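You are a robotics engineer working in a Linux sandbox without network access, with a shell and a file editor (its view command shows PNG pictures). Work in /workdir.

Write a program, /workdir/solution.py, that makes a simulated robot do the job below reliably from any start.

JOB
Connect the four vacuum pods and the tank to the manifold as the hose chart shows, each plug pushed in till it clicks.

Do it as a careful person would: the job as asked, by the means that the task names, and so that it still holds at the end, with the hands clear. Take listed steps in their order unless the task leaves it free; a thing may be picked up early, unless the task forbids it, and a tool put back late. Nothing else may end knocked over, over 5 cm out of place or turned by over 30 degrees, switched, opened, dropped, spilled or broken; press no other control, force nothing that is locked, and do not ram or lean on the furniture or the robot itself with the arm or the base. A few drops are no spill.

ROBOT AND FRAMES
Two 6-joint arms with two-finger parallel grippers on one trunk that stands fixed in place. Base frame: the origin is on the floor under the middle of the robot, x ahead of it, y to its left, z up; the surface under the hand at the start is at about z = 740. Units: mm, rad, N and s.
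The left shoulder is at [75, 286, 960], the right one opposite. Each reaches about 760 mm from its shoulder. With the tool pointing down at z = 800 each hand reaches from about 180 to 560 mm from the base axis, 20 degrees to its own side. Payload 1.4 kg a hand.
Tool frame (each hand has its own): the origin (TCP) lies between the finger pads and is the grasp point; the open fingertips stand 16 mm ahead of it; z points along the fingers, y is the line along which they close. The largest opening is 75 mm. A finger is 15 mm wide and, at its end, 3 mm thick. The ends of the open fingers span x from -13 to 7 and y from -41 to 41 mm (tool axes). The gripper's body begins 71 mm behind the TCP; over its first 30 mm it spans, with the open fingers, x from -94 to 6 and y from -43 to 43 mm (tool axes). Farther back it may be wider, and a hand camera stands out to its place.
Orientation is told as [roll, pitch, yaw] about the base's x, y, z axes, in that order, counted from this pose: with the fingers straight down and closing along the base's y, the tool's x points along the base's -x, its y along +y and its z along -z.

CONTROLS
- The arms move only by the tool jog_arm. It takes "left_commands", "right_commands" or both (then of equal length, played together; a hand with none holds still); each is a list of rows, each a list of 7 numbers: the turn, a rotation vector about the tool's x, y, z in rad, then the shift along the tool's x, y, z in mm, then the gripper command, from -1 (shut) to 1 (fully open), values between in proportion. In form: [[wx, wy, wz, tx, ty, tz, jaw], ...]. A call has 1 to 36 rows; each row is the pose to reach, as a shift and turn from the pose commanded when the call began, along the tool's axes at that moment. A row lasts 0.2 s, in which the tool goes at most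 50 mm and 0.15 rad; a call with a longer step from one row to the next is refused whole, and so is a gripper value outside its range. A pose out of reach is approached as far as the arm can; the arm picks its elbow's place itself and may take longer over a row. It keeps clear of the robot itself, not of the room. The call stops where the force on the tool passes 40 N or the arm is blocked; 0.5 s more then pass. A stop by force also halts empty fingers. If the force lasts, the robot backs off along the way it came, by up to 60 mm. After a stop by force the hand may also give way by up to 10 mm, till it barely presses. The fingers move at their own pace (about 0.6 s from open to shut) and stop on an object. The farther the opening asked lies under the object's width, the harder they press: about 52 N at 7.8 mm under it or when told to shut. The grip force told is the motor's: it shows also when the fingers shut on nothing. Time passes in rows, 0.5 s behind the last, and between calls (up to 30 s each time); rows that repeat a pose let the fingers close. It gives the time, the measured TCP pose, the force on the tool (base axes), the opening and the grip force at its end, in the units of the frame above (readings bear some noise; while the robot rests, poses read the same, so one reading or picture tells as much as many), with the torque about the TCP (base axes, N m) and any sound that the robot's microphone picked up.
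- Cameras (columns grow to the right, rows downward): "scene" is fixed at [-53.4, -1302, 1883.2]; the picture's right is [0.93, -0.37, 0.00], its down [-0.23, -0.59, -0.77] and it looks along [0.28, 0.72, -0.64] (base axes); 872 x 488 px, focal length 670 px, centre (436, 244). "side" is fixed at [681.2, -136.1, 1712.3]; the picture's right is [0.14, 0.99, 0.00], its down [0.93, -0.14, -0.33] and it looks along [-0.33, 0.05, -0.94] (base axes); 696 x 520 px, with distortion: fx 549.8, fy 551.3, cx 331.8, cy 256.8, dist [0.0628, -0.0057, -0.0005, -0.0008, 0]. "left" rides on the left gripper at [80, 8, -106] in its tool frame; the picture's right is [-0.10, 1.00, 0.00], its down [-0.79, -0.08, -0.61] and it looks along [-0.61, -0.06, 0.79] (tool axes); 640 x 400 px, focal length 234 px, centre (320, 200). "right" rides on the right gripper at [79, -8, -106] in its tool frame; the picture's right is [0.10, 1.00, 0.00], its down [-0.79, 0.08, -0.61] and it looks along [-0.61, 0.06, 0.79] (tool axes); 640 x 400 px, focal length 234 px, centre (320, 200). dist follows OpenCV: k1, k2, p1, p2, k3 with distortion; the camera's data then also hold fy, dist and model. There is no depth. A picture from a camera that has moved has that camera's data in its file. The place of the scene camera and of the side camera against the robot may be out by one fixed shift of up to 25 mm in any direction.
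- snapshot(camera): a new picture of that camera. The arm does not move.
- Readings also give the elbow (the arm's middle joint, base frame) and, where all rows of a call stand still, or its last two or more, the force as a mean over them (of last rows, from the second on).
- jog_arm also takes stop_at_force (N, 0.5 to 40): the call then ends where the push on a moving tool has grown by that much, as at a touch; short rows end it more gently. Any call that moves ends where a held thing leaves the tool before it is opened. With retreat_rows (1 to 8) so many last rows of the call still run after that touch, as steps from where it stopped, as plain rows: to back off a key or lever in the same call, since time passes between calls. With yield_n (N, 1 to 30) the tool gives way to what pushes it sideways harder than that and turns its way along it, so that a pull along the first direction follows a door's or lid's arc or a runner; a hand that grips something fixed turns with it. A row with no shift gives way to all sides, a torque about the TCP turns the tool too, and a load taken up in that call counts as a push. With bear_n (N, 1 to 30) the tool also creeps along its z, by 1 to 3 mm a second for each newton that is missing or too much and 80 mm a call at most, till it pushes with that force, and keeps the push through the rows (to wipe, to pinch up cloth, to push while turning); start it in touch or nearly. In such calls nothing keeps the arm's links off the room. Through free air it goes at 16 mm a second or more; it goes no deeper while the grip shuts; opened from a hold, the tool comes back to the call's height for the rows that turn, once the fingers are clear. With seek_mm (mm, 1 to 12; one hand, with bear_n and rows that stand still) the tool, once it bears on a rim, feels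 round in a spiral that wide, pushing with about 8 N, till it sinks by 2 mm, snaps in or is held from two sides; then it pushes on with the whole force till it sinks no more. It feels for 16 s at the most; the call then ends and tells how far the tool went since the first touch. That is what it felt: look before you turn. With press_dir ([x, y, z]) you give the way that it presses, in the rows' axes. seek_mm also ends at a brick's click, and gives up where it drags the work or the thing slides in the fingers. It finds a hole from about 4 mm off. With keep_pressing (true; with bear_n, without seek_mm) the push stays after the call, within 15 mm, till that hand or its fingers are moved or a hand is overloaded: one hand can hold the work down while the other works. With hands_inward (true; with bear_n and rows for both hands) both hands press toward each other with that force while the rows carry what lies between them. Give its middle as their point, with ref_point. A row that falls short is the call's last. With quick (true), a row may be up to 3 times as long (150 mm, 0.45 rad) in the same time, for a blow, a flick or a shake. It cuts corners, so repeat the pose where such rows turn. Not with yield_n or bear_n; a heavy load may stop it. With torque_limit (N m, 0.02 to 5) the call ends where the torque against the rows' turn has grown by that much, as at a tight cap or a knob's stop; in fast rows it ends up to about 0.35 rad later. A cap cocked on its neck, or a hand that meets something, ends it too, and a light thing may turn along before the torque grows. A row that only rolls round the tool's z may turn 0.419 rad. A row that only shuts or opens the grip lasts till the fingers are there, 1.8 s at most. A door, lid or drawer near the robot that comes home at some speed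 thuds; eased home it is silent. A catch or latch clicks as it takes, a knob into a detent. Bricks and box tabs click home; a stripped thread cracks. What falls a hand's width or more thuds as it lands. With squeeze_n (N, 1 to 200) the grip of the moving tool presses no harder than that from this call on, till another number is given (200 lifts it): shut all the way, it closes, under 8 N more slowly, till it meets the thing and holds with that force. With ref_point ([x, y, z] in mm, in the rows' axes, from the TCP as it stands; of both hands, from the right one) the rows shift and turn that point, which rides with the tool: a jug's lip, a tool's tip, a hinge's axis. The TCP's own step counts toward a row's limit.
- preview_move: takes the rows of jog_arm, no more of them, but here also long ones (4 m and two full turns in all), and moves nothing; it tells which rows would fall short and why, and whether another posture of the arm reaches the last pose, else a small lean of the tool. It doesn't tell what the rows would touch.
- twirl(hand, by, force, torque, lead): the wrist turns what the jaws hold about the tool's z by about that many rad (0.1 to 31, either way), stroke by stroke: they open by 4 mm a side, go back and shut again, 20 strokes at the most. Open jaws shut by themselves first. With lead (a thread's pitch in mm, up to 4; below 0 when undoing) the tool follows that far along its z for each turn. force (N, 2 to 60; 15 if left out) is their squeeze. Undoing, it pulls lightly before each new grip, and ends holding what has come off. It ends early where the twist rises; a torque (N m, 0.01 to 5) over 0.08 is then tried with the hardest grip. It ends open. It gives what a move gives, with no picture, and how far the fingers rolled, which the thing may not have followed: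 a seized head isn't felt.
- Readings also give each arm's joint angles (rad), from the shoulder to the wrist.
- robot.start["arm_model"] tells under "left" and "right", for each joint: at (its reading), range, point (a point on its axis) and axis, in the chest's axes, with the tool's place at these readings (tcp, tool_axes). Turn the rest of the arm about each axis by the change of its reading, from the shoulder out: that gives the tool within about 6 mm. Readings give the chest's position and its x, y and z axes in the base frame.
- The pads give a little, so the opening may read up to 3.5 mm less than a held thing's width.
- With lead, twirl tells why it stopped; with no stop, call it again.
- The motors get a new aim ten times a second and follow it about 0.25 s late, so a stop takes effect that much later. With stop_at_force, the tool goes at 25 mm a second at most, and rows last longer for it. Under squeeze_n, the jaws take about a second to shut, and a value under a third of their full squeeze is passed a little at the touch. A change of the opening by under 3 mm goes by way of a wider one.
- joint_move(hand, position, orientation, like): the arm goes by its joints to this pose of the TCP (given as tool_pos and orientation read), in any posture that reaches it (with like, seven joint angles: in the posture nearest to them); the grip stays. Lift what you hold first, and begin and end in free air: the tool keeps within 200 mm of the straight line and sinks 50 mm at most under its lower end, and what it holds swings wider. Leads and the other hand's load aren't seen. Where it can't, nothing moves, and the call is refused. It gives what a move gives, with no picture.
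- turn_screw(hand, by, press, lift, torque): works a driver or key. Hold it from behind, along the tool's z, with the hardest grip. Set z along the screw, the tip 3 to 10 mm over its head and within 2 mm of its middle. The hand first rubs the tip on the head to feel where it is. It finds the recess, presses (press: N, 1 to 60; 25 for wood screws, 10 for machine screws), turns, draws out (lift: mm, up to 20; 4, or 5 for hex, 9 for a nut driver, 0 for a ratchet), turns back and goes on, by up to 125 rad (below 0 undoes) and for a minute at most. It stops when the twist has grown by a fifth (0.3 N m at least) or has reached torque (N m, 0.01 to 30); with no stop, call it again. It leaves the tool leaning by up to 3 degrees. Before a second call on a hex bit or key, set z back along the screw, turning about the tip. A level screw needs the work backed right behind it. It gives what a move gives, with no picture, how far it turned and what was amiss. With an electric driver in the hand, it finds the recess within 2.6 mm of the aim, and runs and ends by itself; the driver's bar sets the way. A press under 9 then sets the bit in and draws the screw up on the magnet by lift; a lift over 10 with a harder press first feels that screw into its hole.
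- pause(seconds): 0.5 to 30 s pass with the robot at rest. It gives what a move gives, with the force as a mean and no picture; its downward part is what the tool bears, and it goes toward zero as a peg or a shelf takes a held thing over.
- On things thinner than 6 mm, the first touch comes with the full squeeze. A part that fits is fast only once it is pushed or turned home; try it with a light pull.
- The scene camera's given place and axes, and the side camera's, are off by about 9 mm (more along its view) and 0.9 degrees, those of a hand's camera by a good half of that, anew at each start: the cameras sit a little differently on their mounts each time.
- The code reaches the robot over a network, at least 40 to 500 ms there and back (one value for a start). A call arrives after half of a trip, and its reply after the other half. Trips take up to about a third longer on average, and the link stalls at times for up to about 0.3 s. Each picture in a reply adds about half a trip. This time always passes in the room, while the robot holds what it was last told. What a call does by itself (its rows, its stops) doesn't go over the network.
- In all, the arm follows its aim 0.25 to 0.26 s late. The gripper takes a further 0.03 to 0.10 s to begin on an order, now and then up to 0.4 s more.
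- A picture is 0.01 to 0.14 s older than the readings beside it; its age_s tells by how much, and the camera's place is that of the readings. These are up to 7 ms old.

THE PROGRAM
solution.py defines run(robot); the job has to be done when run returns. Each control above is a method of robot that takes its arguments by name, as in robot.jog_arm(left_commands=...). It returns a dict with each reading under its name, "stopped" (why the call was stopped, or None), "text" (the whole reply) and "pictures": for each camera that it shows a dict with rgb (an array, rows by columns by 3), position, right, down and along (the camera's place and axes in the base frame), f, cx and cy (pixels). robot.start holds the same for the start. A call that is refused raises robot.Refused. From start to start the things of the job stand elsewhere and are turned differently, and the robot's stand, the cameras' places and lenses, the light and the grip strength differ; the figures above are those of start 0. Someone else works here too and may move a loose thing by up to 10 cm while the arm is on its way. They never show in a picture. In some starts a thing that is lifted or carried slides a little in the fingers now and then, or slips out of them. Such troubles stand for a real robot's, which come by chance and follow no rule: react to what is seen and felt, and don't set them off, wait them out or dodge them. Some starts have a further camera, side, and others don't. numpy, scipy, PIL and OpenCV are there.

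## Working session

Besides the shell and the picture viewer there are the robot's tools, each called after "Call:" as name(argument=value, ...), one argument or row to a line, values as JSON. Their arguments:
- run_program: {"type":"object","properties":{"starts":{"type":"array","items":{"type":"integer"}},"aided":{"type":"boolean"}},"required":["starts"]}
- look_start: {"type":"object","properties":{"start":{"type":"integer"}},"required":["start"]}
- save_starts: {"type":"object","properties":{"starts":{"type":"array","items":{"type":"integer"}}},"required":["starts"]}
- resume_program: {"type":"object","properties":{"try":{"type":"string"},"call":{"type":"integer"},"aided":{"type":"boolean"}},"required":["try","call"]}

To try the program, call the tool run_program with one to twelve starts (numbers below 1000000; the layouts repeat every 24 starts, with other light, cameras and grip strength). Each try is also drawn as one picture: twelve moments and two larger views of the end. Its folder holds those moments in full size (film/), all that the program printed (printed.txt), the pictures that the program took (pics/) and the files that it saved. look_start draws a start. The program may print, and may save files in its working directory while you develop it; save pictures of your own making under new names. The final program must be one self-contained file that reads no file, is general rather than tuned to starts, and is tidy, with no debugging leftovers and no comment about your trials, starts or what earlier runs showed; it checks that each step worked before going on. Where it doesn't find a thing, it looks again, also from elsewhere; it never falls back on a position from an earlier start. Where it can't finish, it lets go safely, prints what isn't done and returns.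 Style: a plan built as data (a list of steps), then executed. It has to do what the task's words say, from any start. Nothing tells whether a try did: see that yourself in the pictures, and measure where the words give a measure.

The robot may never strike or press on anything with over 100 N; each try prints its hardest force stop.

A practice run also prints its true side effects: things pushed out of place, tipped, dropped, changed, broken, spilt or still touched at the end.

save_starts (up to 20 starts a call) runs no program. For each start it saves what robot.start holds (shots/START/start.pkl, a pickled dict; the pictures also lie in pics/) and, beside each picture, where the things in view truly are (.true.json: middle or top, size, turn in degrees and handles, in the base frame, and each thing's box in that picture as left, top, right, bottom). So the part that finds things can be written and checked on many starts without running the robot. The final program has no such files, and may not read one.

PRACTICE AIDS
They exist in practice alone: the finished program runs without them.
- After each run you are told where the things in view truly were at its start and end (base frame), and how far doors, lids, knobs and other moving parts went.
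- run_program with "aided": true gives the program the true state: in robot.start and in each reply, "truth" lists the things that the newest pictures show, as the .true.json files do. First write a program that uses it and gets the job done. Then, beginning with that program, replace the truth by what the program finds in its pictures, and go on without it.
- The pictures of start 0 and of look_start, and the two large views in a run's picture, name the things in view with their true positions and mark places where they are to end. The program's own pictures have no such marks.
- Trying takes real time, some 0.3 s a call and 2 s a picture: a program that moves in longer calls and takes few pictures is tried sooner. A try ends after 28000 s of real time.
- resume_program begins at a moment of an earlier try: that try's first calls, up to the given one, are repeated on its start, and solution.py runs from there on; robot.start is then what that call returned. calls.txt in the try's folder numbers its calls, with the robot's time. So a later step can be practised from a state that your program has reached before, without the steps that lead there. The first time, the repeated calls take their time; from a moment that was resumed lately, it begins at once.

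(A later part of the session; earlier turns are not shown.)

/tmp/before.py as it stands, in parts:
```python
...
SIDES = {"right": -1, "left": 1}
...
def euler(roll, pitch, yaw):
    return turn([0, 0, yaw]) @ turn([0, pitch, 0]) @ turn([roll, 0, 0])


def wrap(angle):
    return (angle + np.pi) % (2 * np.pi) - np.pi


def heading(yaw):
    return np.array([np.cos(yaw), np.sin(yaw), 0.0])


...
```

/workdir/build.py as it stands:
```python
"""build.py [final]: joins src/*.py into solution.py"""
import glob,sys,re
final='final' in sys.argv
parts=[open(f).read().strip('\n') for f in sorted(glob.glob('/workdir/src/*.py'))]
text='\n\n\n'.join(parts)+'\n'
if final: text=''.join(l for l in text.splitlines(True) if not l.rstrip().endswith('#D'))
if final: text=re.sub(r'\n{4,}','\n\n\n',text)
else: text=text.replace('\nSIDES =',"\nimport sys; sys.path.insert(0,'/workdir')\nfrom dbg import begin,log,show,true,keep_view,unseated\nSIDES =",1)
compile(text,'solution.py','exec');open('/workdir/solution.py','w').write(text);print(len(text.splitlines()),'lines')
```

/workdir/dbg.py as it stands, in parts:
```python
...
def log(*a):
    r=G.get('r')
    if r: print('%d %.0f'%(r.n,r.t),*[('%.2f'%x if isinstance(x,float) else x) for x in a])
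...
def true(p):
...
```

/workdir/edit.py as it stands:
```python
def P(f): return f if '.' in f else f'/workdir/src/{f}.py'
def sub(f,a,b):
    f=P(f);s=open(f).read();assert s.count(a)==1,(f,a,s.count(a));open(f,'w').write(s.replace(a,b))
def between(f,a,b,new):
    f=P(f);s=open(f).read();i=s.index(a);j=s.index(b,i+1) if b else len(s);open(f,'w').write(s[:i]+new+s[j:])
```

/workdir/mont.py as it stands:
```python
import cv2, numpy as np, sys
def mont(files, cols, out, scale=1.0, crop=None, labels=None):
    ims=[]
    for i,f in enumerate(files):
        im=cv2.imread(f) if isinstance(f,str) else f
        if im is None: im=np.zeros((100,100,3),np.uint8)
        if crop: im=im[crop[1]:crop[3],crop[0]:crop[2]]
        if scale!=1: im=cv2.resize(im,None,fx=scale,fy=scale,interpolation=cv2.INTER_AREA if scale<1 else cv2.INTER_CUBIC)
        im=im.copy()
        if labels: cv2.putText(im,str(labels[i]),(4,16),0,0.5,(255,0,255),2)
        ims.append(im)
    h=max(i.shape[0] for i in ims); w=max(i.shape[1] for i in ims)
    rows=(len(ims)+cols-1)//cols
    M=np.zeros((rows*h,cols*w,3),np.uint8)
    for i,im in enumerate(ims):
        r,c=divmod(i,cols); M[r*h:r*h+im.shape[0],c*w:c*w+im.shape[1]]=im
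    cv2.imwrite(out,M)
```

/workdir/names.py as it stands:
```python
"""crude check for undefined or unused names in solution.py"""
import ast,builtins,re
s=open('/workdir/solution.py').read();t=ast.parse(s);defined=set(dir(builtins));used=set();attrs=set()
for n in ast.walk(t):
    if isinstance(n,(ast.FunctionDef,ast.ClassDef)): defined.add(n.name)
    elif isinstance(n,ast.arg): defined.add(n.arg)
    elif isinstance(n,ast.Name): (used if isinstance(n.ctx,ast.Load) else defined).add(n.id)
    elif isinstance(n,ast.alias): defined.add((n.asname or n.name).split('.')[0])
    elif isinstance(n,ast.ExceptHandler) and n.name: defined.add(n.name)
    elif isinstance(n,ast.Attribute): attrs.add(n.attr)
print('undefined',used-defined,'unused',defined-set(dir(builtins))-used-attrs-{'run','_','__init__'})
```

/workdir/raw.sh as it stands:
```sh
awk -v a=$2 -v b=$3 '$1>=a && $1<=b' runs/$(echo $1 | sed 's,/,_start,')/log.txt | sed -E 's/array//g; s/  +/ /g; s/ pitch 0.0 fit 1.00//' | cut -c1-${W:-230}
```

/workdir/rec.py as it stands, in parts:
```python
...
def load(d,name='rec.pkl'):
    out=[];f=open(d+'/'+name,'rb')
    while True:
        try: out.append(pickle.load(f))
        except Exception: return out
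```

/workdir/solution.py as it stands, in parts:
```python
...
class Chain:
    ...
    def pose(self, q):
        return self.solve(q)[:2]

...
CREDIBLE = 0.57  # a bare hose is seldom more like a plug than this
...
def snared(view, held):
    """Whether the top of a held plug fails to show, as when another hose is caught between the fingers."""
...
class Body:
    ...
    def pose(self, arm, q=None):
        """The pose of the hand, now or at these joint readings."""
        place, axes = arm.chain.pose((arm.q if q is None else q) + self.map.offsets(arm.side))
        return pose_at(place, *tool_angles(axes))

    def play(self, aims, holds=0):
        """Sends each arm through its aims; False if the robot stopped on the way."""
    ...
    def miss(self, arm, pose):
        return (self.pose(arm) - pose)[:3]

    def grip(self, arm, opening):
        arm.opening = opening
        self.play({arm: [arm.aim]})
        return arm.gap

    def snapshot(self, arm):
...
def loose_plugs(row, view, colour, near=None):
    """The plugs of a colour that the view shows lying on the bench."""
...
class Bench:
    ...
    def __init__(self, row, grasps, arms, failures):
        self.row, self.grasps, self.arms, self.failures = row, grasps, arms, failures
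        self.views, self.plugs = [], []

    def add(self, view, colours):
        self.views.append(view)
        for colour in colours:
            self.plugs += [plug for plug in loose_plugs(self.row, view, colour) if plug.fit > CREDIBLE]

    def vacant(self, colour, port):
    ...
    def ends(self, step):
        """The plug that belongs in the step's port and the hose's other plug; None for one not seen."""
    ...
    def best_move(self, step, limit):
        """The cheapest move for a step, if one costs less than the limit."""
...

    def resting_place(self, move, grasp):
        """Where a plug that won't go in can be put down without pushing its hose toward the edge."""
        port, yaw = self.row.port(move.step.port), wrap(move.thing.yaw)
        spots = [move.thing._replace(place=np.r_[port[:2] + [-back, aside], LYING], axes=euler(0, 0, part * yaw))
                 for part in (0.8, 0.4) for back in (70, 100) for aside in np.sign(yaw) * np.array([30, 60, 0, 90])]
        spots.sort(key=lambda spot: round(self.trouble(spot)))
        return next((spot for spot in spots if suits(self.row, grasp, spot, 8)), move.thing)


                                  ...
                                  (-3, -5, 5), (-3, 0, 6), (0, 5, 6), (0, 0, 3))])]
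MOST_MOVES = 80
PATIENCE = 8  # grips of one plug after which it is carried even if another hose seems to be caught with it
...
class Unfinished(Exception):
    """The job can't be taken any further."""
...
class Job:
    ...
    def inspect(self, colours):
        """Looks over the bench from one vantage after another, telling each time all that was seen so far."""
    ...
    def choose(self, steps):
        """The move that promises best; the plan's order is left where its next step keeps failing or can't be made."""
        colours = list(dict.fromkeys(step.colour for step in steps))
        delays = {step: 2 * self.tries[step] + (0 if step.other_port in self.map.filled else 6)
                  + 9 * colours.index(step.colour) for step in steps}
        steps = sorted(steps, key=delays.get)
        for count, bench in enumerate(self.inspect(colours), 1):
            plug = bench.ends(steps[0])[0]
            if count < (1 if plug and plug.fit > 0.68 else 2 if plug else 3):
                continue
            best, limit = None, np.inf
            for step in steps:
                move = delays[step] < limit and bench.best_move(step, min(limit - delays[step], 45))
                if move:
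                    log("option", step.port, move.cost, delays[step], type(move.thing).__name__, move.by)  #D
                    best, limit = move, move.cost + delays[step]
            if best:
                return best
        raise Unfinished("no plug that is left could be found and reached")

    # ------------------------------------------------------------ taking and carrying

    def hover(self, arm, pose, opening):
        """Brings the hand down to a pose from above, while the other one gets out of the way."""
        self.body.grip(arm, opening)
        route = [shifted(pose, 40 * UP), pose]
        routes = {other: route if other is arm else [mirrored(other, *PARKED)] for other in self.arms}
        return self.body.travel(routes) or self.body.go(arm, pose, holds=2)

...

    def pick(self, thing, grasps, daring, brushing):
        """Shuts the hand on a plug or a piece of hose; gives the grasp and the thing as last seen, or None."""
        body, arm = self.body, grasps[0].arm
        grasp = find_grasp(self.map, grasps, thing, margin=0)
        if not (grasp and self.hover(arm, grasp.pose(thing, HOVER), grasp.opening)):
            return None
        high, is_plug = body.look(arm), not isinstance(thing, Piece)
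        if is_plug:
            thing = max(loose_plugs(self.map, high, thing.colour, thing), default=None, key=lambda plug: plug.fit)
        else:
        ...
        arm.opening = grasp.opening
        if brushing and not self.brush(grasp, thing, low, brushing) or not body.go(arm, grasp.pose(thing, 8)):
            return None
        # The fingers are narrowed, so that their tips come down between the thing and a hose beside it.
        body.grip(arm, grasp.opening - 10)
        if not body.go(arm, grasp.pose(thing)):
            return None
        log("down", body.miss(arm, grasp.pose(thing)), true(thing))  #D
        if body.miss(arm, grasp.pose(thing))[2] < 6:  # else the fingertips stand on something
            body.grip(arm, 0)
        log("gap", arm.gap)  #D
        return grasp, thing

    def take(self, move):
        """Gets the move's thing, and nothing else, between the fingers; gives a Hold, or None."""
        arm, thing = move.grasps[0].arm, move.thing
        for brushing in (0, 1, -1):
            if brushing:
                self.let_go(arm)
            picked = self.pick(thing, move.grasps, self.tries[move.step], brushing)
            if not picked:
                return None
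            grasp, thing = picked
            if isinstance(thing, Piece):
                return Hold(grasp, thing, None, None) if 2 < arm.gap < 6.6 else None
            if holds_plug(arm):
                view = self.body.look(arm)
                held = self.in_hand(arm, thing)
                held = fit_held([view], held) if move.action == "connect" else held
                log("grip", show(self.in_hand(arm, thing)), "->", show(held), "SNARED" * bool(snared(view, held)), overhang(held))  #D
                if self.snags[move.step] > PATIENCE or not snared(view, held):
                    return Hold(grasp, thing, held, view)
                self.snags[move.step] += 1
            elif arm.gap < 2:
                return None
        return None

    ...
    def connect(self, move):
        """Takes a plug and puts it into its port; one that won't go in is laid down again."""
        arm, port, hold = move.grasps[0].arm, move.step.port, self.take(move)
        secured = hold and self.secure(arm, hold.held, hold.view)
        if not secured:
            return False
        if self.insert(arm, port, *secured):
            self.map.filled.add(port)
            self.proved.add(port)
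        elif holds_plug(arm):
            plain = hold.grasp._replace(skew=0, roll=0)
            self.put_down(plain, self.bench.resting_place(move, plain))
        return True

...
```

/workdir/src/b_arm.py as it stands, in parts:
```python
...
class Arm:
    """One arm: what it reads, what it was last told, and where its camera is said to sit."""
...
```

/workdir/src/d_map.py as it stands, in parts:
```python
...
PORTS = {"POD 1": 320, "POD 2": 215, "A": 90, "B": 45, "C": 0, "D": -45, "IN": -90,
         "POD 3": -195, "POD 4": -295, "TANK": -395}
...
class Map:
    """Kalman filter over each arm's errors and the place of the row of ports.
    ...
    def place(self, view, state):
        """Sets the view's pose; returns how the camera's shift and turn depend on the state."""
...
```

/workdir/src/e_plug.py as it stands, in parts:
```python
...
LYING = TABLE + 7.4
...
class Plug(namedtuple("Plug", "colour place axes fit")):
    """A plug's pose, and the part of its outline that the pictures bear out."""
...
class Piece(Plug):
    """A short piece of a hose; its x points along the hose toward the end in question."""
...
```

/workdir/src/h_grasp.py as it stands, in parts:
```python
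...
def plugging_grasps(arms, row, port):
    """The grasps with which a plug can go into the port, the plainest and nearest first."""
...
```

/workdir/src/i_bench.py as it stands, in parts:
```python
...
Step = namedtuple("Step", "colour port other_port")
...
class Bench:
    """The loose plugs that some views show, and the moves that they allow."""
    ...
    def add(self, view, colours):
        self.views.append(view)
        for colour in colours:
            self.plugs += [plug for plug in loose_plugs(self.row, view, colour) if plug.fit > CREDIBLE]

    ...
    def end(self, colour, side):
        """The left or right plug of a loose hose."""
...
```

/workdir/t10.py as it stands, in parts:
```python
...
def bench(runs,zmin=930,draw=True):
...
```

```bash
cd /workdir && python t66.py 026 028 030 032 033 035 >/dev/null; python - <<'EOF'
import pickle,collections
R=pickle.load(open('pickrows.pkl','rb'))
P=[r for r in R if r['piece'] and r['gap'] is not None]
c=collections.defaultdict(list)
for r in P: c[round(r['gap'],1)].append(r)
for g in sorted(c): print(g,len(c[g]),'pops',sum(r['pop'] for r in c[g]),'miss',sum(r['miss']>0 for r in c[g]),[r['f'].replace('_start','/')+':%d'%r['n'] for r in c[g]] if 4.5<g<7 else '')
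EOF
W=220 sh raw.sh 035/110 186 200 | grep -v option; W=220 sh raw.sh 035/115 236 250 | grep -v option; python tv.py 035/110:189,212 035/115:239,262 035/108:189,245 2>&1 | tail -3
```

```text
0.0 1 pops 0 miss 1 
2.1 1 pops 0 miss 0 
2.3 1 pops 0 miss 0 
2.8 1 pops 0 miss 0 
2.9 1 pops 0 miss 0 
3.2 1 pops 0 miss 0 
3.6 2 pops 0 miss 0 
3.8 3 pops 0 miss 0 
3.9 4 pops 1 miss 0 
4.0 5 pops 1 miss 1 
4.1 6 pops 0 miss 0 
4.2 16 pops 0 miss 3 
4.3 24 pops 0 miss 2 
4.4 16 pops 0 miss 2 
4.5 22 pops 0 miss 3 
4.6 29 pops 0 miss 4 ['026/23:329', '026/5:582', '028/24:354', '028/46:215', '030/27:508', '030/38:664', '030/47:340', '032/25:232', '032/25:435', '032/25:514', '032/3:253', '032/3:271', '032/3:298', '032/3:486', '032/47:257', '032/49:161', '032/49:202', '032/49:217', '032/49:232', '032/49:280', '032/49:322', '032/49:337', '032/49:352', '032/51:181', '032/71:383', '032/71:432', '033/1:272', '033/71:388', '033/75:328']
4.7 12 pops 0 miss 0 ['026/12:198', '026/5:453', '028/38:695', '028/38:775', '030/1:399', '032/25:247', '032/47:456', '032/49:397', '032/71:268', '032/71:353', '032/71:594', '033/49:228']
4.8 16 pops 1 miss 7 ['026/14:325', '028/25:166', '028/29:299', '030/38:679', '032/27:292', '032/27:392', '032/27:525', '032/3:407', '032/47:345', '032/49:367', '032/51:233', '032/51:598', '032/62:366', '032/71:474', '032/71:615', '032/71:636']
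4.9 9 pops 0 miss 1 ['026/23:362', '026/5:600', '030/1:384', '030/17:438', '030/3:567', '032/25:187', '032/25:420', '032/47:315', '033/73:262']
5.0 4 pops 0 miss 1 ['028/24:540', '030/1:414', '032/71:411', '032/71:552']
5.1 7 pops 0 miss 4 ['026/1:259', '030/1:463', '032/27:332', '032/3:392', '032/49:295', '032/49:440', '032/65:445']
5.2 6 pops 2 miss 1 ['028/24:574', '032/25:602', '032/3:501', '032/71:202', '035/110:197', '035/115:247']
5.3 3 pops 0 miss 0 ['026/12:284', '030/1:195', '030/38:582']
6.5 1 pops 0 miss 0 ['032/27:510']
6.6 1 pops 0 miss 0 ['032/51:248']
6.7 2 pops 0 miss 0 ['032/25:300', '032/51:303']
6.8 2 pops 0 miss 0 ['032/27:497', '032/3:473']
6.9 1 pops 0 miss 0 ['032/27:307']
7.0 1 pops 0 miss 0 
7.1 1 pops 0 miss 0 
7.2 2 pops 0 miss 0 
7.3 1 pops 0 miss 0 
7.5 3 pops 0 miss 0 
7.9 3 pops 0 miss 0 
8.0 3 pops 0 miss 0 
8.1 1 pops 0 miss 0 
8.2 1 pops 0 miss 1 
8.4 1 pops 0 miss 0 
8.5 1 pops 0 miss 0 
8.6 1 pops 0 miss 0 
8.7 2 pops 0 miss 0 
9.2 1 pops 0 miss 0 
10.9 1 pops 0 miss 0 
11.3 1 pops 0 miss 0 
11.9 1 pops 0 miss 1 
12.6 1 pops 0 miss 0 
13.1 1 pops 0 miss 1 
13.2 2 pops 0 miss 0 
13.3 1 pops 0 miss 0 
13.7 1 pops 0 miss 0 
13.8 2 pops 0 miss 0 
14.1 1 pops 0 miss 0 
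15.0 1 pops 0 miss 0 
20.4 1 pops 0 miss 1 
186 286 seen red ; blue (352 353 71 0.83) (302 -141 -55 0.61); yellow (262 215 85 0.85) (260 -301 -75 0.83) 
189 290 seen red ; blue (352 353 71 0.83) (302 -141 -55 0.61); yellow (262 215 85 0.85) (260 -301 -75 0.83) 
189 290 MOVE red A left Piece red [339.6 68.0 747.4] yaw -158.8 TO [-59.6 -27.9 0.0 0.0] 13.65
192 297 high red [346.5 50.3 747.4] yaw -170.3 pitch 0.0 fit 0.86 (0.15, 0, 0, True)
194 299 low red [346.6 49.3 747.4] yaw -170.3 pitch 0.0 fit 0.84 0.02 TRUE 448 70 751 t74
197 303 down [-1.8 1.5 0.6] TRUE 448 70 751 t74
198 304 gap 5.20
199 306 HEARD pop
236 374 RESULT TANK False False
237 378 MISS [('right', ([ 300.0, -200.0, 1000.0, 0.0, 0.0, 0.0]), ([-19.0, -0.7, -5.6])), ('left', ([ 300.0, 200.0, 1000.0, 0.0, 0.0, 0.0]), ([ 5.4, -3.2, -1.8]))]
237 378 resync right [-10.6 43.9 -76.2 51.1 18.3 -24.5]
239 378 seen black (416 261 80 0.80) (340 -254 -114 0.67); yellow (219 -361 -85 0.83) 
239 378 MOVE black TANK right Piece black [ 354.3 -212.5 747.4] yaw -96.6 TO [ -24.0 -208.6 0.0 0.0] 11.30
242 393 high black [ 351.3 -212.1 747.4] yaw -102.3 pitch 0.0 fit 0.83 (-0.2, 0, 0, False)
244 396 low black [ 352.3 -212.3 747.4] yaw -102.3 pitch 0.0 fit 0.82 0.00 TRUE 359 -258 747 t90
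247 400 down [-0.4 0.8 1.9] TRUE 359 -258 747 t90
248 402 gap 5.20
249 405 HEARD pop, pop
```

View /workdir/v/a.png

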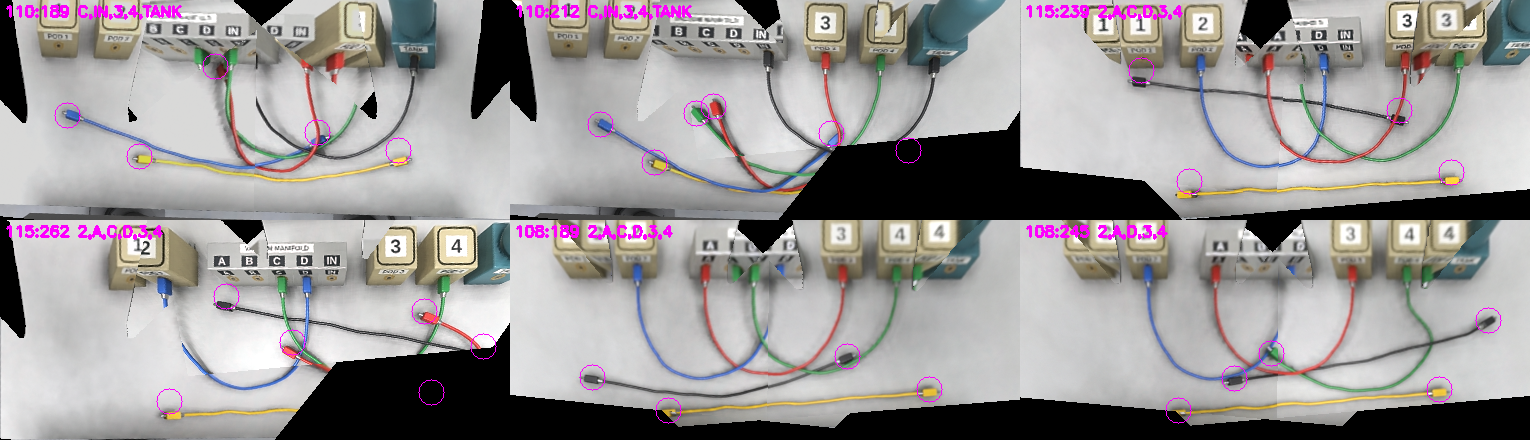

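```bash
cd /workdir && cat > t67.py <<'EOF'
import glob,re,sys,numpy as np
P={"POD 1": 320, "POD 2": 215, "A": 90, "B": 45, "C": 0, "D": -45, "IN": -90,"POD 3": -195, "POD 4": -295, "TANK": -395}
pairs=[("POD 1","B"),("POD 2","D"),("A","POD 3"),("C","POD 4"),("IN","TANK")]
other={a:b for p in pairs for a,b in(p,p[::-1])}
n=0
for f in sorted(sum([glob.glob('runs/%s_start*/log.txt'%r) for r in sys.argv[1:]],[])):
    filled=set();C=None;cur=None
    for l in open(f):
        w=l.split()
        if len(w)<3: continue
        k=w[2];nums=lambda s:[float(x) for x in re.findall(r'-?\d+\.\d*',s)]
        if k=='survey': C=nums(l.split('[')[1])[:2]
        if k=='CHECK': filled={p for p in P if "'%s'"%p not in l}
        if k=='MOVE':
            port=re.search(r'MOVE \w+ (POD \d|\w+) ',l).group(1);cur=None
            if ' TO ' in l or other[port] not in filled: continue
            n+=1
            x,y=nums(l.split('[')[1])[:2];d=C[0]-x;y-=C[1]
            for a,b in pairs:
                if a in filled and b in filled and P[b]-25<y<P[a]+25 and d<215:
                    lo,hi=sorted((P[port],P[other[port]]))
                    gap=max(P[b]-hi,lo-P[a])
                    if gap>0: cur=[f[5:-8].replace('_start','/'),w[0],port,'in',a,b,'gap',gap,'d %d y %d'%(d,y)]
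        if cur is not None and k=='HEARD': cur.append(' '.join(w[3:]))
        if cur is not None and k in('MISS','STOPPED'): cur.append(k[0])
        if k=='RESULT':
            if w[-1]=='True': filled.add(port)
            if cur: print(*cur)
            cur=None
print(n)
EOF
python t67.py 028 030 032 033 035
```

```text
028/24 190 IN in POD 2 D gap 45 d 201 y 55 M M
028/24 365 IN in POD 2 D gap 45 d 137 y -22
028/24 408 IN in POD 2 D gap 45 d 118 y 6
028/25 222 IN in POD 2 D gap 45 d 176 y 43 snap M
028/29 198 B in C POD 4 gap 45 d 126 y -151 snap
028/29 331 IN in POD 2 D gap 45 d 186 y 29 snap
028/36 217 IN in POD 2 D gap 45 d 208 y 48 snap
028/38 300 D in IN TANK gap 45 d 182 y -202 M pop M
028/38 358 D in IN TANK gap 45 d 140 y -128
028/38 414 D in IN TANK gap 45 d 140 y -127
028/38 426 D in IN TANK gap 45 d 140 y -128 S M
028/38 503 D in IN TANK gap 45 d 112 y -144
028/38 551 D in IN TANK gap 45 d 112 y -147
028/38 615 D in IN TANK gap 45 d 143 y -167
028/38 658 D in IN TANK gap 45 d 111 y -100
028/38 706 D in IN TANK gap 45 d 132 y -80
028/38 869 D in IN TANK gap 45 d 58 y -151 M
028/38 920 D in IN TANK gap 45 d 70 y -125
028/38 938 D in IN TANK gap 45 d 77 y -126
028/42 159 IN in POD 2 D gap 45 d 153 y 43 snap
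028/46 248 IN in POD 2 D gap 45 d 208 y 25 snap
030/1 254 IN in POD 2 D gap 45 d 211 y 54 S M
030/1 262 IN in POD 2 D gap 45 d 209 y 53 S M
030/1 270 IN in POD 2 D gap 45 d 211 y 54 S M
030/1 296 IN in POD 2 D gap 45 d 210 y 52 S M
030/1 353 B in C POD 4 gap 45 d 207 y -106 S
030/1 361 B in C POD 4 gap 45 d 204 y -110 S M S
030/1 370 B in C POD 4 gap 45 d 204 y -110 S
030/1 474 IN in POD 2 D gap 45 d 161 y 38 M M S snap
030/14 223 D in IN TANK gap 45 d 154 y -198
030/14 232 D in IN TANK gap 45 d 155 y -196
030/14 241 D in IN TANK gap 45 d 156 y -196
030/14 346 D in IN TANK gap 45 d 179 y -148
030/14 358 D in IN TANK gap 45 d 179 y -145
030/14 370 D in IN TANK gap 45 d 178 y -146
030/14 400 D in IN TANK gap 45 d 132 y -132 M M M M M M S M
030/14 535 D in IN TANK gap 45 d 129 y -166
030/14 584 D in IN TANK gap 45 d 140 y -115
030/14 612 D in IN TANK gap 45 d 121 y -159 M
030/14 625 D in IN TANK gap 45 d 118 y -158 snap
030/17 253 IN in POD 2 D gap 45 d 177 y 83 M M pop, pop M M
030/17 316 B in C POD 4 gap 45 d 120 y -39
030/17 348 B in C POD 4 gap 45 d 133 y -59 S
030/24 175 IN in POD 2 D gap 45 d 165 y 50 snap
030/27 271 IN in POD 2 D gap 45 d 136 y 61 snap
030/3 166 IN in POD 2 D gap 45 d 98 y 6 snap M
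030/3 336 B in IN TANK gap 135 d 212 y -79 S M S M
030/3 354 B in IN TANK gap 135 d 212 y -79 S S M
030/3 423 B in IN TANK gap 135 d 212 y -79 S M
030/3 458 B in IN TANK gap 135 d 212 y -79 S S M
030/3 499 B in IN TANK gap 135 d 213 y -79 S M S M
030/3 543 B in IN TANK gap 135 d 213 y -79 S M S M
030/38 322 D in IN TANK gap 45 d 149 y -225
030/38 354 D in IN TANK gap 45 d 128 y -216 M
030/38 385 D in IN TANK gap 45 d 142 y -225
030/38 489 D in IN TANK gap 45 d 145 y -218
030/38 550 D in IN TANK gap 45 d 146 y -221
030/38 590 D in IN TANK gap 45 d 168 y -183 M M M M M
030/38 645 D in IN TANK gap 45 d 77 y -112
030/38 651 D in IN TANK gap 45 d 77 y -111
030/5 185 B in C POD 4 gap 45 d 136 y -151 snap
030/5 233 IN in POD 2 D gap 45 d 161 y 48 snap
030/8 210 IN in POD 2 D gap 45 d 144 y 63 snap
032/25 389 B in C POD 4 gap 45 d 109 y -116 snap
032/38 225 D in IN TANK gap 45 d 155 y -203
032/38 238 D in IN TANK gap 45 d 171 y -199 snap
032/47 419 B in C POD 4 gap 45 d 189 y -76 snap
032/51 499 B in C POD 4 gap 45 d 206 y -89 snap
032/52 244 IN in POD 2 D gap 45 d 213 y 14 snap
032/53 223 B in C POD 4 gap 45 d 91 y -143
032/53 255 B in C POD 4 gap 45 d 104 y -145 M snap
032/53 335 IN in POD 2 D gap 45 d 170 y 40 snap M
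032/62 267 D in IN TANK gap 45 d 172 y -207 S
032/62 295 D in IN TANK gap 45 d 178 y -226
032/62 323 D in IN TANK gap 45 d 175 y -227 snap
032/65 261 B in C POD 4 gap 45 d 213 y -107 snap
032/65 328 IN in POD 1 B gap 135 d 149 y 72 thud
032/65 359 IN in POD 1 B gap 135 d 161 y 75 S
032/65 378 IN in POD 1 B gap 135 d 149 y 73
032/65 456 IN in POD 1 B gap 135 d 154 y 33 snap
032/65 505 D in IN TANK gap 45 d 127 y -143 snap
033/1 280 D in IN TANK gap 45 d 91 y -149 snap M
033/1 353 B in IN TANK gap 135 d 206 y -95 snap
033/23 273 IN in POD 2 D gap 45 d 197 y 47 snap
033/23 365 B in IN TANK gap 135 d 185 y -80 snap
033/25 292 D in IN TANK gap 45 d 94 y -149 snap
033/25 359 B in IN TANK gap 135 d 210 y -93 snap
033/27 166 IN in POD 2 D gap 45 d 105 y 38 snap
033/27 298 B in IN TANK gap 135 d 211 y -89 snap
033/3 236 IN in POD 2 D gap 45 d 112 y 37 snap
033/47 286 IN in POD 2 D gap 45 d 188 y 28 snap
033/47 375 B in IN TANK gap 135 d 186 y -81 snap
033/49 286 IN in POD 2 D gap 45 d 212 y 52 snap M
033/49 371 B in IN TANK gap 135 d 162 y -81 snap
033/51 172 IN in POD 2 D gap 45 d 99 y 38 snap
033/51 329 B in IN TANK gap 135 d 211 y -90 snap
033/71 212 IN in POD 2 D gap 45 d 147 y 6 snap
033/71 396 B in C POD 4 gap 45 d 212 y -33 snap
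033/73 270 D in IN TANK gap 45 d 101 y -151 snap M
033/73 340 B in IN TANK gap 135 d 205 y -92 snap
033/75 233 IN in POD 2 D gap 45 d 116 y 40 snap
035/110 298 D in IN TANK gap 45 d 138 y -180
035/110 402 D in IN TANK gap 45 d 132 y -184 M snap M
035/111 190 IN in POD 2 D gap 45 d 122 y 47 M snap
035/113 374 IN in POD 2 D gap 45 d 182 y 55 M snap
035/114 192 IN in POD 2 D gap 45 d 148 y 56 snap
035/116 241 IN in POD 2 D gap 45 d 137 y 20 snap
035/118 256 IN in POD 2 D gap 45 d 208 y 23 snap
035/119 334 B in IN TANK gap 135 d 161 y -85 snap
414
```

```bash
cd /workdir && python - <<'EOF'
from edit import *
sub('g_body','''        arm.opening = opening
        self.play({arm: [arm.aim]})
        return arm.gap
''','''        """Sets the fingers' opening; False if a force stopped the call."""
        arm.opening = opening
        return self.play({arm: [arm.aim]})
''')
sub('j_job','''"""Shuts the hand on a plug or a piece of hose; gives the grasp and the thing as last seen, or None."""''','''"""Brings the fingers down around a plug or a piece of hose; gives the grasp and the thing as seen, or None."""''')
sub('j_job','''        if body.miss(arm, grasp.pose(thing))[2] < 6:  # else the fingertips stand on something
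            body.grip(arm, 0)
        log("gap", arm.gap)  #D
        return grasp, thing
''','''        return grasp, thing
''')
sub('j_job','def pick(self,','def reach(self,')
between('j_job','''            picked = self.pick(''','''            if isinstance(thing, Piece):''','''            reached = self.reach(thing, move.grasps, self.tries[move.step], brushing)
            if not reached:
                return None
            grasp, thing = reached
            down = self.body.miss(arm, grasp.pose(thing))[2] < 6  # else the fingertips stand on something
            smooth = down and self.body.grip(arm, 0)
            log("gap", arm.gap)  #D
''')
sub('j_job',"if self.snags[move.step] > PATIENCE or not snared(view, held):","if self.snags[move.step] > PATIENCE or smooth and not snared(view, held):")
sub('j_job','''            self.map.filled.add(port)
            self.proved.add(port)
''','''            self.map.filled.add(port)
''')
sub('j_job','MOST_MOVES = 80','MOST_MOVES = 110\nDEAREST = 45.0  # a move that costs more is made only as a last resort')
between('j_job','''        steps = sorted(steps, key=delays.get)''','''    # ------------------------------------------------------------ taking''','''        for count, bench in enumerate(self.inspect(colours), 1):
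            plug = bench.ends(min(steps, key=delays.get))[0]
            needed = 1 if plug and plug.fit > 0.68 else 2 if plug else 3
            move = count >= needed and bench.next_move(delays, DEAREST)
            if move:
                return move
        log("STOPPED last resort")  #D
        self.bench.plugs += self.bench.doubtful
        move = self.bench.next_move(delays, np.inf)
        if not move:
            raise Unfinished("no plug that is left could be found and reached")
        return move

''')
sub('i_bench',"self.views, self.plugs = [], []","self.views, self.plugs, self.doubtful = [], [], []")
sub('i_bench','''            self.plugs += [plug for plug in loose_plugs(self.row, view, colour) if plug.fit > CREDIBLE]
''','''            for plug in loose_plugs(self.row, view, colour):
                (self.plugs if plug.fit > CREDIBLE else self.doubtful).append(plug)
''')
sub('i_bench','''    def resting_place(''','''    def next_move(self, delays, dearest):
        """The best move for any of some steps, each of which adds its delay to the cost; None if there is none."""
        best, limit = None, np.inf
        for step in sorted(delays, key=delays.get):
            move = delays[step] < limit and self.best_move(step, min(limit - delays[step], dearest))
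            if move:
                log("option", step.port, move.cost, delays[step], type(move.thing).__name__, move.by)  #D
                best, limit = move, move.cost + delays[step]
        return best

    def resting_place(''')
EOF
python build.py final; python names.py; awk 'length>120{print NR": "$0}' solution.py; sed -n '/def choose/,/def hover/p;/def take(self, move/,/def carry/p' solution.py; grep -n "\.grip(" solution.py; cat t9.py
```

```text
1778 lines
undefined set() unused set()
    def choose(self, steps):
        """The move that promises best; the plan's order is left where its next step keeps failing or can't be made."""
        colours = list(dict.fromkeys(step.colour for step in steps))
        delays = {step: 2 * self.tries[step] + (0 if step.other_port in self.map.filled else 6)
                  + 9 * colours.index(step.colour) for step in steps}
        for count, bench in enumerate(self.inspect(colours), 1):
            plug = bench.ends(min(steps, key=delays.get))[0]
            needed = 1 if plug and plug.fit > 0.68 else 2 if plug else 3
            move = count >= needed and bench.next_move(delays, DEAREST)
            if move:
                return move
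        self.bench.plugs += self.bench.doubtful
        move = self.bench.next_move(delays, np.inf)
        if not move:
            raise Unfinished("no plug that is left could be found and reached")
        return move

    # ------------------------------------------------------------ taking and carrying

    def hover(self, arm, pose, opening):
    def take(self, move):
        """Gets the move's thing, and nothing else, between the fingers; gives a Hold, or None."""
        arm, thing = move.grasps[0].arm, move.thing
        for brushing in (0, 1, -1):
            if brushing:
                self.let_go(arm)
            reached = self.reach(thing, move.grasps, self.tries[move.step], brushing)
            if not reached:
                return None
            grasp, thing = reached
            down = self.body.miss(arm, grasp.pose(thing))[2] < 6  # else the fingertips stand on something
            smooth = down and self.body.grip(arm, 0)
            if isinstance(thing, Piece):
                return Hold(grasp, thing, None, None) if 2 < arm.gap < 6.6 else None
            if holds_plug(arm):
                view = self.body.look(arm)
                held = self.in_hand(arm, thing)
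                held = fit_held([view], held) if move.action == "connect" else held
                if self.snags[move.step] > PATIENCE or smooth and not snared(view, held):
                    return Hold(grasp, thing, held, view)
                self.snags[move.step] += 1
            elif arm.gap < 2:
                return None
        return None

    def carry(self, arm, *goal):
1473:        self.body.grip(arm, opening)
1493:        body.grip(arm, 0)
1496:        body.grip(arm, grasp.opening - 10)
1525:        body.grip(arm, grasp.opening - 10)
1541:            smooth = down and self.body.grip(arm, 0)
1566:            self.body.grip(arm, 32)
1623:            body.grip(arm, 22)
1625:            body.grip(arm, 0)
1716:            body.grip(arm, 0)
"""t9.py run:n ... planner on recorded vantage views"""
from off import *
import pickle
st=pickle.load(open('shots/0/start.pkl','rb'));arms=[Arm(st,s) for s in SIDES]
CH={'green':('POD 4','C'),'blue':('POD 2','D'),'red':('POD 3','A'),'black':('TANK','IN'),'yellow':('POD 1','B')}
plan=[Step(c,a,b) for c,(p,q) in CH.items() for a,b in((p,q),(q,p))]
for a in sys.argv[1:]:
  r,ns=a.split(':');V=views(r.replace('/','_start'))
  for n in map(int,ns.split(',')):
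    ms=[max(m for m in V if m<=n+1 and V[m]['gap']>70)]
    while max([m for m in V if m<ms[-1]])>=ms[-1]-2 and V[max([m for m in V if m<ms[-1]])]['gap']>70 and len(ms)<6: ms.append(max([m for m in V if m<ms[-1]]))
    vs=[mkview(V[m]) for m in ms if V[m]['tool_axes'][0,2]<.3];m=vs[0].map;t=time.time()
    G={p:plugging_grasps(arms,m,p) for p in PORTS};b=Bench(m,G,arms,[])
    for v in vs: b.add(v,{s.colour for s in plan if s.port not in m.filled})
    print(r,n,len(vs),'views %.1fs'%(time.time()-t))
    for s in [s for s in plan if s.port not in m.filled and(s.port not in MANIFOLD or s.other_port in m.filled)]:
        t=time.time();e=b.ends(s)[0];a=e and b.plugging(s,99);c=b.best_move(s,45)
        print('  ',s.colour,s.port,e and '(%d %d %d f%.2f)'%(*e.place[:2],np.degrees(e.yaw),e.fit),a and '%.1f%s'%(a.cost,a.grasps[0].arm.side[0]),'|',c and('direct' if c.by is None else '%.1f %s (%d %d) %s t%.1f%s by %d %d %d'%(c.cost,c.action+type(c.thing).__name__,*c.thing.place[:2],c.grasps[0].arm.side[0],c.grasps[0].tilt,'b'*getattr(c.grasps[0],'backward',0)+' '+str(c.grasps[0][2:]),*c.by[:2],np.degrees(c.by[3]))),'%.1fs'%(time.time()-t))
```

```bash
cd /workdir && cat > t68.py <<'EOF'
import glob,numpy as np,pickle,json
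from rec import load
import pickle
rows={0:(520,-75),1:(420,-25),2:(520,75),3:(420,25),4:(470,-75),5:(520,25),6:(520,-25),7:(470,25),8:(470,75),9:(520,-25),10:(520,25),11:(470,25),12:(470,25),13:(520,-75),14:(470,75),15:(520,25),16:(470,-25),17:(470,-75),18:(520,-75),19:(470,-75),20:(470,125),21:(520,-25),22:(470,-25),23:(420,125)}
D={}
for k in range(24):
    fs=glob.glob(f'shots/{k}/pics/*scene*.true.json')+glob.glob(f'shots/{k}/*scene*.true.json')
    if not fs: print('no',k);continue
    T=json.load(open(fs[0]));T=T if isinstance(T,list) else T.get('things',T)
    for c in('green','blue','red','black','yellow'):
        p=sorted([t['centre'] for t in T if t['name'].startswith(c) and 'plug' in t['name']],key=lambda p:-p[1])
        if len(p)==2:
            p=np.array(p);m=p.mean(0);D.setdefault(c,[]).append((rows[k][0]-m[0],m[1]-rows[k][1],np.degrees(np.arctan2(p[0,0]-p[1,0],p[0,1]-p[1,1])),k))
for c,v in D.items():
    v=np.array(v);print(c,len(v));
    for i,n in enumerate(('depth','y','yaw')): print('  ',n,' '.join('%d'%x for x in np.sort(v[:,i])))
pickle.dump((rows,D),open('dist.pkl','wb'))
EOF
python t68.py
```

```text
green 24
   depth 26 36 38 38 39 39 42 42 42 43 45 47 47 51 52 57 57 57 63 65 70 72 78 90
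   y -124 -98 -92 -87 -87 -75 -74 -72 -69 -64 -61 -40 -38 -37 -32 -30 -30 -30 -29 -19 3 8 32 42
   yaw -10 -7 -6 -3 -3 -2 -2 -1 -1 0 0 0 0 0 0 0 0 0 1 2 2 3 4 5
blue 24
   depth 32 53 58 60 62 69 72 76 77 77 85 90 92 93 96 97 102 103 107 108 116 116 124 139
   y -15 -8 -8 3 8 10 15 21 31 36 42 48 50 51 58 59 70 73 86 86 96 106 113 132
   yaw -13 -9 -7 -6 -6 -5 -4 -4 -2 0 0 0 0 0 0 0 1 1 3 6 8 9 9 10
red 24
   depth 51 74 76 91 92 99 99 101 115 117 129 130 132 135 137 138 138 147 153 156 160 161 165 166
   y -183 -159 -158 -141 -140 -133 -126 -119 -119 -112 -103 -102 -102 -90 -88 -87 -74 -69 -68 -56 -8 34 66 86
   yaw -18 -7 -7 -5 -4 -4 -3 -2 -1 0 0 0 0 0 0 0 2 2 2 7 9 12 13 13
black 24
   depth 33 58 88 97 105 118 124 126 134 141 145 157 158 167 173 179 182 184 185 186 191 196 204 261
   y -132 -116 -55 -47 -25 -20 8 10 12 44 47 49 70 77 77 82 84 85 87 96 97 118 119 127
   yaw -16 -15 -8 -7 -6 -5 -4 -4 -3 -3 -2 -2 -1 -1 0 0 0 1 4 5 7 10 12 16
yellow 24
   depth 82 164 178 180 181 185 192 196 204 207 214 219 219 220 221 224 232 235 236 243 250 253 254 263
   y -206 -175 -174 -170 -160 -158 -150 -148 -145 -136 -113 -108 -103 -83 -68 -68 -59 -59 -57 -53 -25 -1 8 13
   yaw -15 -12 -11 -7 -6 -6 -4 -4 -3 -3 -2 -1 -1 -1 0 0 0 1 2 2 3 6 7 12
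```

```bash
cd /workdir && cat > t69.py <<'EOF'
from off import *
import pickle
st=pickle.load(open('shots/0/start.pkl','rb'));arms=[Arm(st,s) for s in SIDES]
rows,D=pickle.load(open('dist.pkl','rb'));rng=np.random.default_rng(int(sys.argv[1]))
CH={'green':('C','POD 4'),'blue':('POD 2','D'),'red':('A','POD 3'),'black':('IN','TANK'),'yellow':('POD 1','B')}
clutter=lambda v,p:0
def pieces(s,end,length): return [(28+8.*k,Piece(end.colour,end.place-(28+8.*k)*end.axes[:,0],end.axes,1)) for k in range(2,int(length/8)-1,2)]
Bench.pieces=pieces
GG={};cnt=Counter();t0=time.time()
while time.time()-t0<500:
    fx,cy=rows[rng.integers(24)];m=Map();m.state[36:38]=fx,cy
    if (fx,cy) not in GG: GG[fx,cy]={p:plugging_grasps(arms,m,p) for p in PORTS}
    for c,(l,r) in CH.items():
        v=np.array(D[c]);d,y,a=[rng.choice(v[:,i])+rng.normal()*s for i,s in enumerate((10,15,2))]
        mid=np.array([fx-d,cy+y,LYING]);yaw=np.pi/2-np.radians(a)
        ps=[Plug(c,mid+s*262*heading(yaw),euler(0,0,wrap(yaw+(s<0)*np.pi)),.8) for s in(1,-1)]
        if min(p.place[0] for p in ps)<max(175,fx-300) or max(p.place[0] for p in ps)>fx-10: continue
        b=Bench(m,GG[fx,cy],arms,[]);b.plugs=ps;res=[]
        for p,q in((l,r),(r,l)):
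            mv=b.best_move(Step(c,p,q),45);res.append(mv and (mv.action+type(mv.thing).__name__,round(mv.cost,1)))
        cnt[c,all(res),any(res)]+=1
        if not all(res): print(fx,cy,c,[(p.place[:2].round().tolist(),round(np.degrees(p.yaw))) for p in ps],res,flush=True)
print(sorted(cnt.items()))
EOF
(OMP_NUM_THREADS=1 python t69.py 1 > /tmp/m1.txt 2>&1 &) ; OMP_NUM_THREADS=1 python t69.py 2 > /tmp/m2.txt 2>&1; sleep 20; cat /tmp/m1.txt /tmp/m2.txt | cut -c1-200 | tail -40; for r in 370,0 570,-75 570,125 520,-125 420,-125 470,175 520,175 420,175; do python - $r <<'EOF'
from off import *
import pickle
st=pickle.load(open('shots/0/start.pkl','rb'));arms=[Arm(st,s) for s in SIDES]
m=Map();m.state[36:38]=eval(sys.argv[1]);print(sys.argv[1],{p:''.join(sorted({g.arm.side[0] for g in plugging_grasps(arms,m,p)})) for p in PORTS})
EOF
done
```

```text
Traceback (most recent call last):
  File "/workdir/t69.py", line 20, in <module>
    mv=b.best_move(Step(c,p,q),45);res.append(mv and (mv.action+type(mv.thing).__name__,round(mv.cost,1)))
  File "<string>", line 1319, in best_move
  File "<string>", line 1233, in plugging
  File "<string>", line 1227, in trouble
  File "<string>", line 835, in clutter
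  File "<string>", line 827, in crowding
ValueError: zero-size array to reduction operation fmin which has no identity
Traceback (most recent call last):
  File "/workdir/t69.py", line 20, in <module>
    mv=b.best_move(Step(c,p,q),45);res.append(mv and (mv.action+type(mv.thing).__name__,round(mv.cost,1)))
  File "<string>", line 1319, in best_move
  File "<string>", line 1233, in plugging
  File "<string>", line 1227, in trouble
  File "<string>", line 835, in clutter
  File "<string>", line 827, in crowding
ValueError: zero-size array to reduction operation fmin which has no identity
370,0 {'POD 1': '', 'POD 2': 'l', 'A': 'lr', 'B': 'lr', 'C': 'lr', 'D': 'lr', 'IN': 'lr', 'POD 3': 'r', 'POD 4': '', 'TANK': ''}
570,-75 {'POD 1': 'l', 'POD 2': 'l', 'A': 'lr', 'B': 'r', 'C': 'r', 'D': 'r', 'IN': 'r', 'POD 3': 'r', 'POD 4': 'r', 'TANK': 'r'}
570,125 {'POD 1': 'l', 'POD 2': 'l', 'A': 'l', 'B': 'l', 'C': 'l', 'D': 'l', 'IN': 'l', 'POD 3': 'r', 'POD 4': 'r', 'TANK': 'r'}
520,-125 {'POD 1': 'l', 'POD 2': 'l', 'A': 'lr', 'B': 'lr', 'C': 'r', 'D': 'r', 'IN': 'r', 'POD 3': 'r', 'POD 4': 'r', 'TANK': 'r'}
420,-125 {'POD 1': 'l', 'POD 2': 'lr', 'A': 'lr', 'B': 'lr', 'C': 'lr', 'D': 'r', 'IN': 'r', 'POD 3': 'r', 'POD 4': 'r', 'TANK': 'r'}
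470,175 {'POD 1': 'l', 'POD 2': 'l', 'A': 'l', 'B': 'l', 'C': 'l', 'D': 'l', 'IN': 'lr', 'POD 3': 'lr', 'POD 4': 'lr', 'TANK': 'r'}
520,175 {'POD 1': 'l', 'POD 2': 'l', 'A': 'l', 'B': 'l', 'C': 'l', 'D': 'l', 'IN': 'l', 'POD 3': 'lr', 'POD 4': 'r', 'TANK': 'r'}
420,175 {'POD 1': 'l', 'POD 2': 'l', 'A': 'l', 'B': 'l', 'C': 'l', 'D': 'lr', 'IN': 'lr', 'POD 3': 'lr', 'POD 4': 'lr', 'TANK': 'r'}
```

```bash
cd /workdir && sed -i 's/^clutter=lambda v,p:0/import off;off.clutter=lambda v,p:0/; s/<500/<400/' t69.py && (OMP_NUM_THREADS=1 python t69.py 1 > /tmp/m1.txt 2>&1 &) ; cd /workdir; OMP_NUM_THREADS=1 python t69.py 2 > /tmp/m2.txt 2>&1; sleep 20; cat /tmp/m1.txt /tmp/m2.txt | cut -c1-300 | tail -30
```

```text
[(('black', True, True), 109), (('blue', True, True), 109), (('green', True, True), 102), (('red', True, True), 112), (('yellow', True, True), 96)]
470 -25 green [([460.0, 195.0], 88), ([442.0, -329.0], -92)] [None, ('connectPlug', 3.4)]
520 25 green [([501.0, 248.0], 90), ([497.0, -276.0], -90)] [None, ('connectPlug', 3.4)]
[(('black', True, True), 113), (('blue', True, True), 117), (('green', False, True), 2), (('green', True, True), 105), (('red', True, True), 117), (('yellow', True, True), 110)]
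```

```bash
cd /workdir && python build.py && cp -r src old/src_036
```

```text
1817 lines
```

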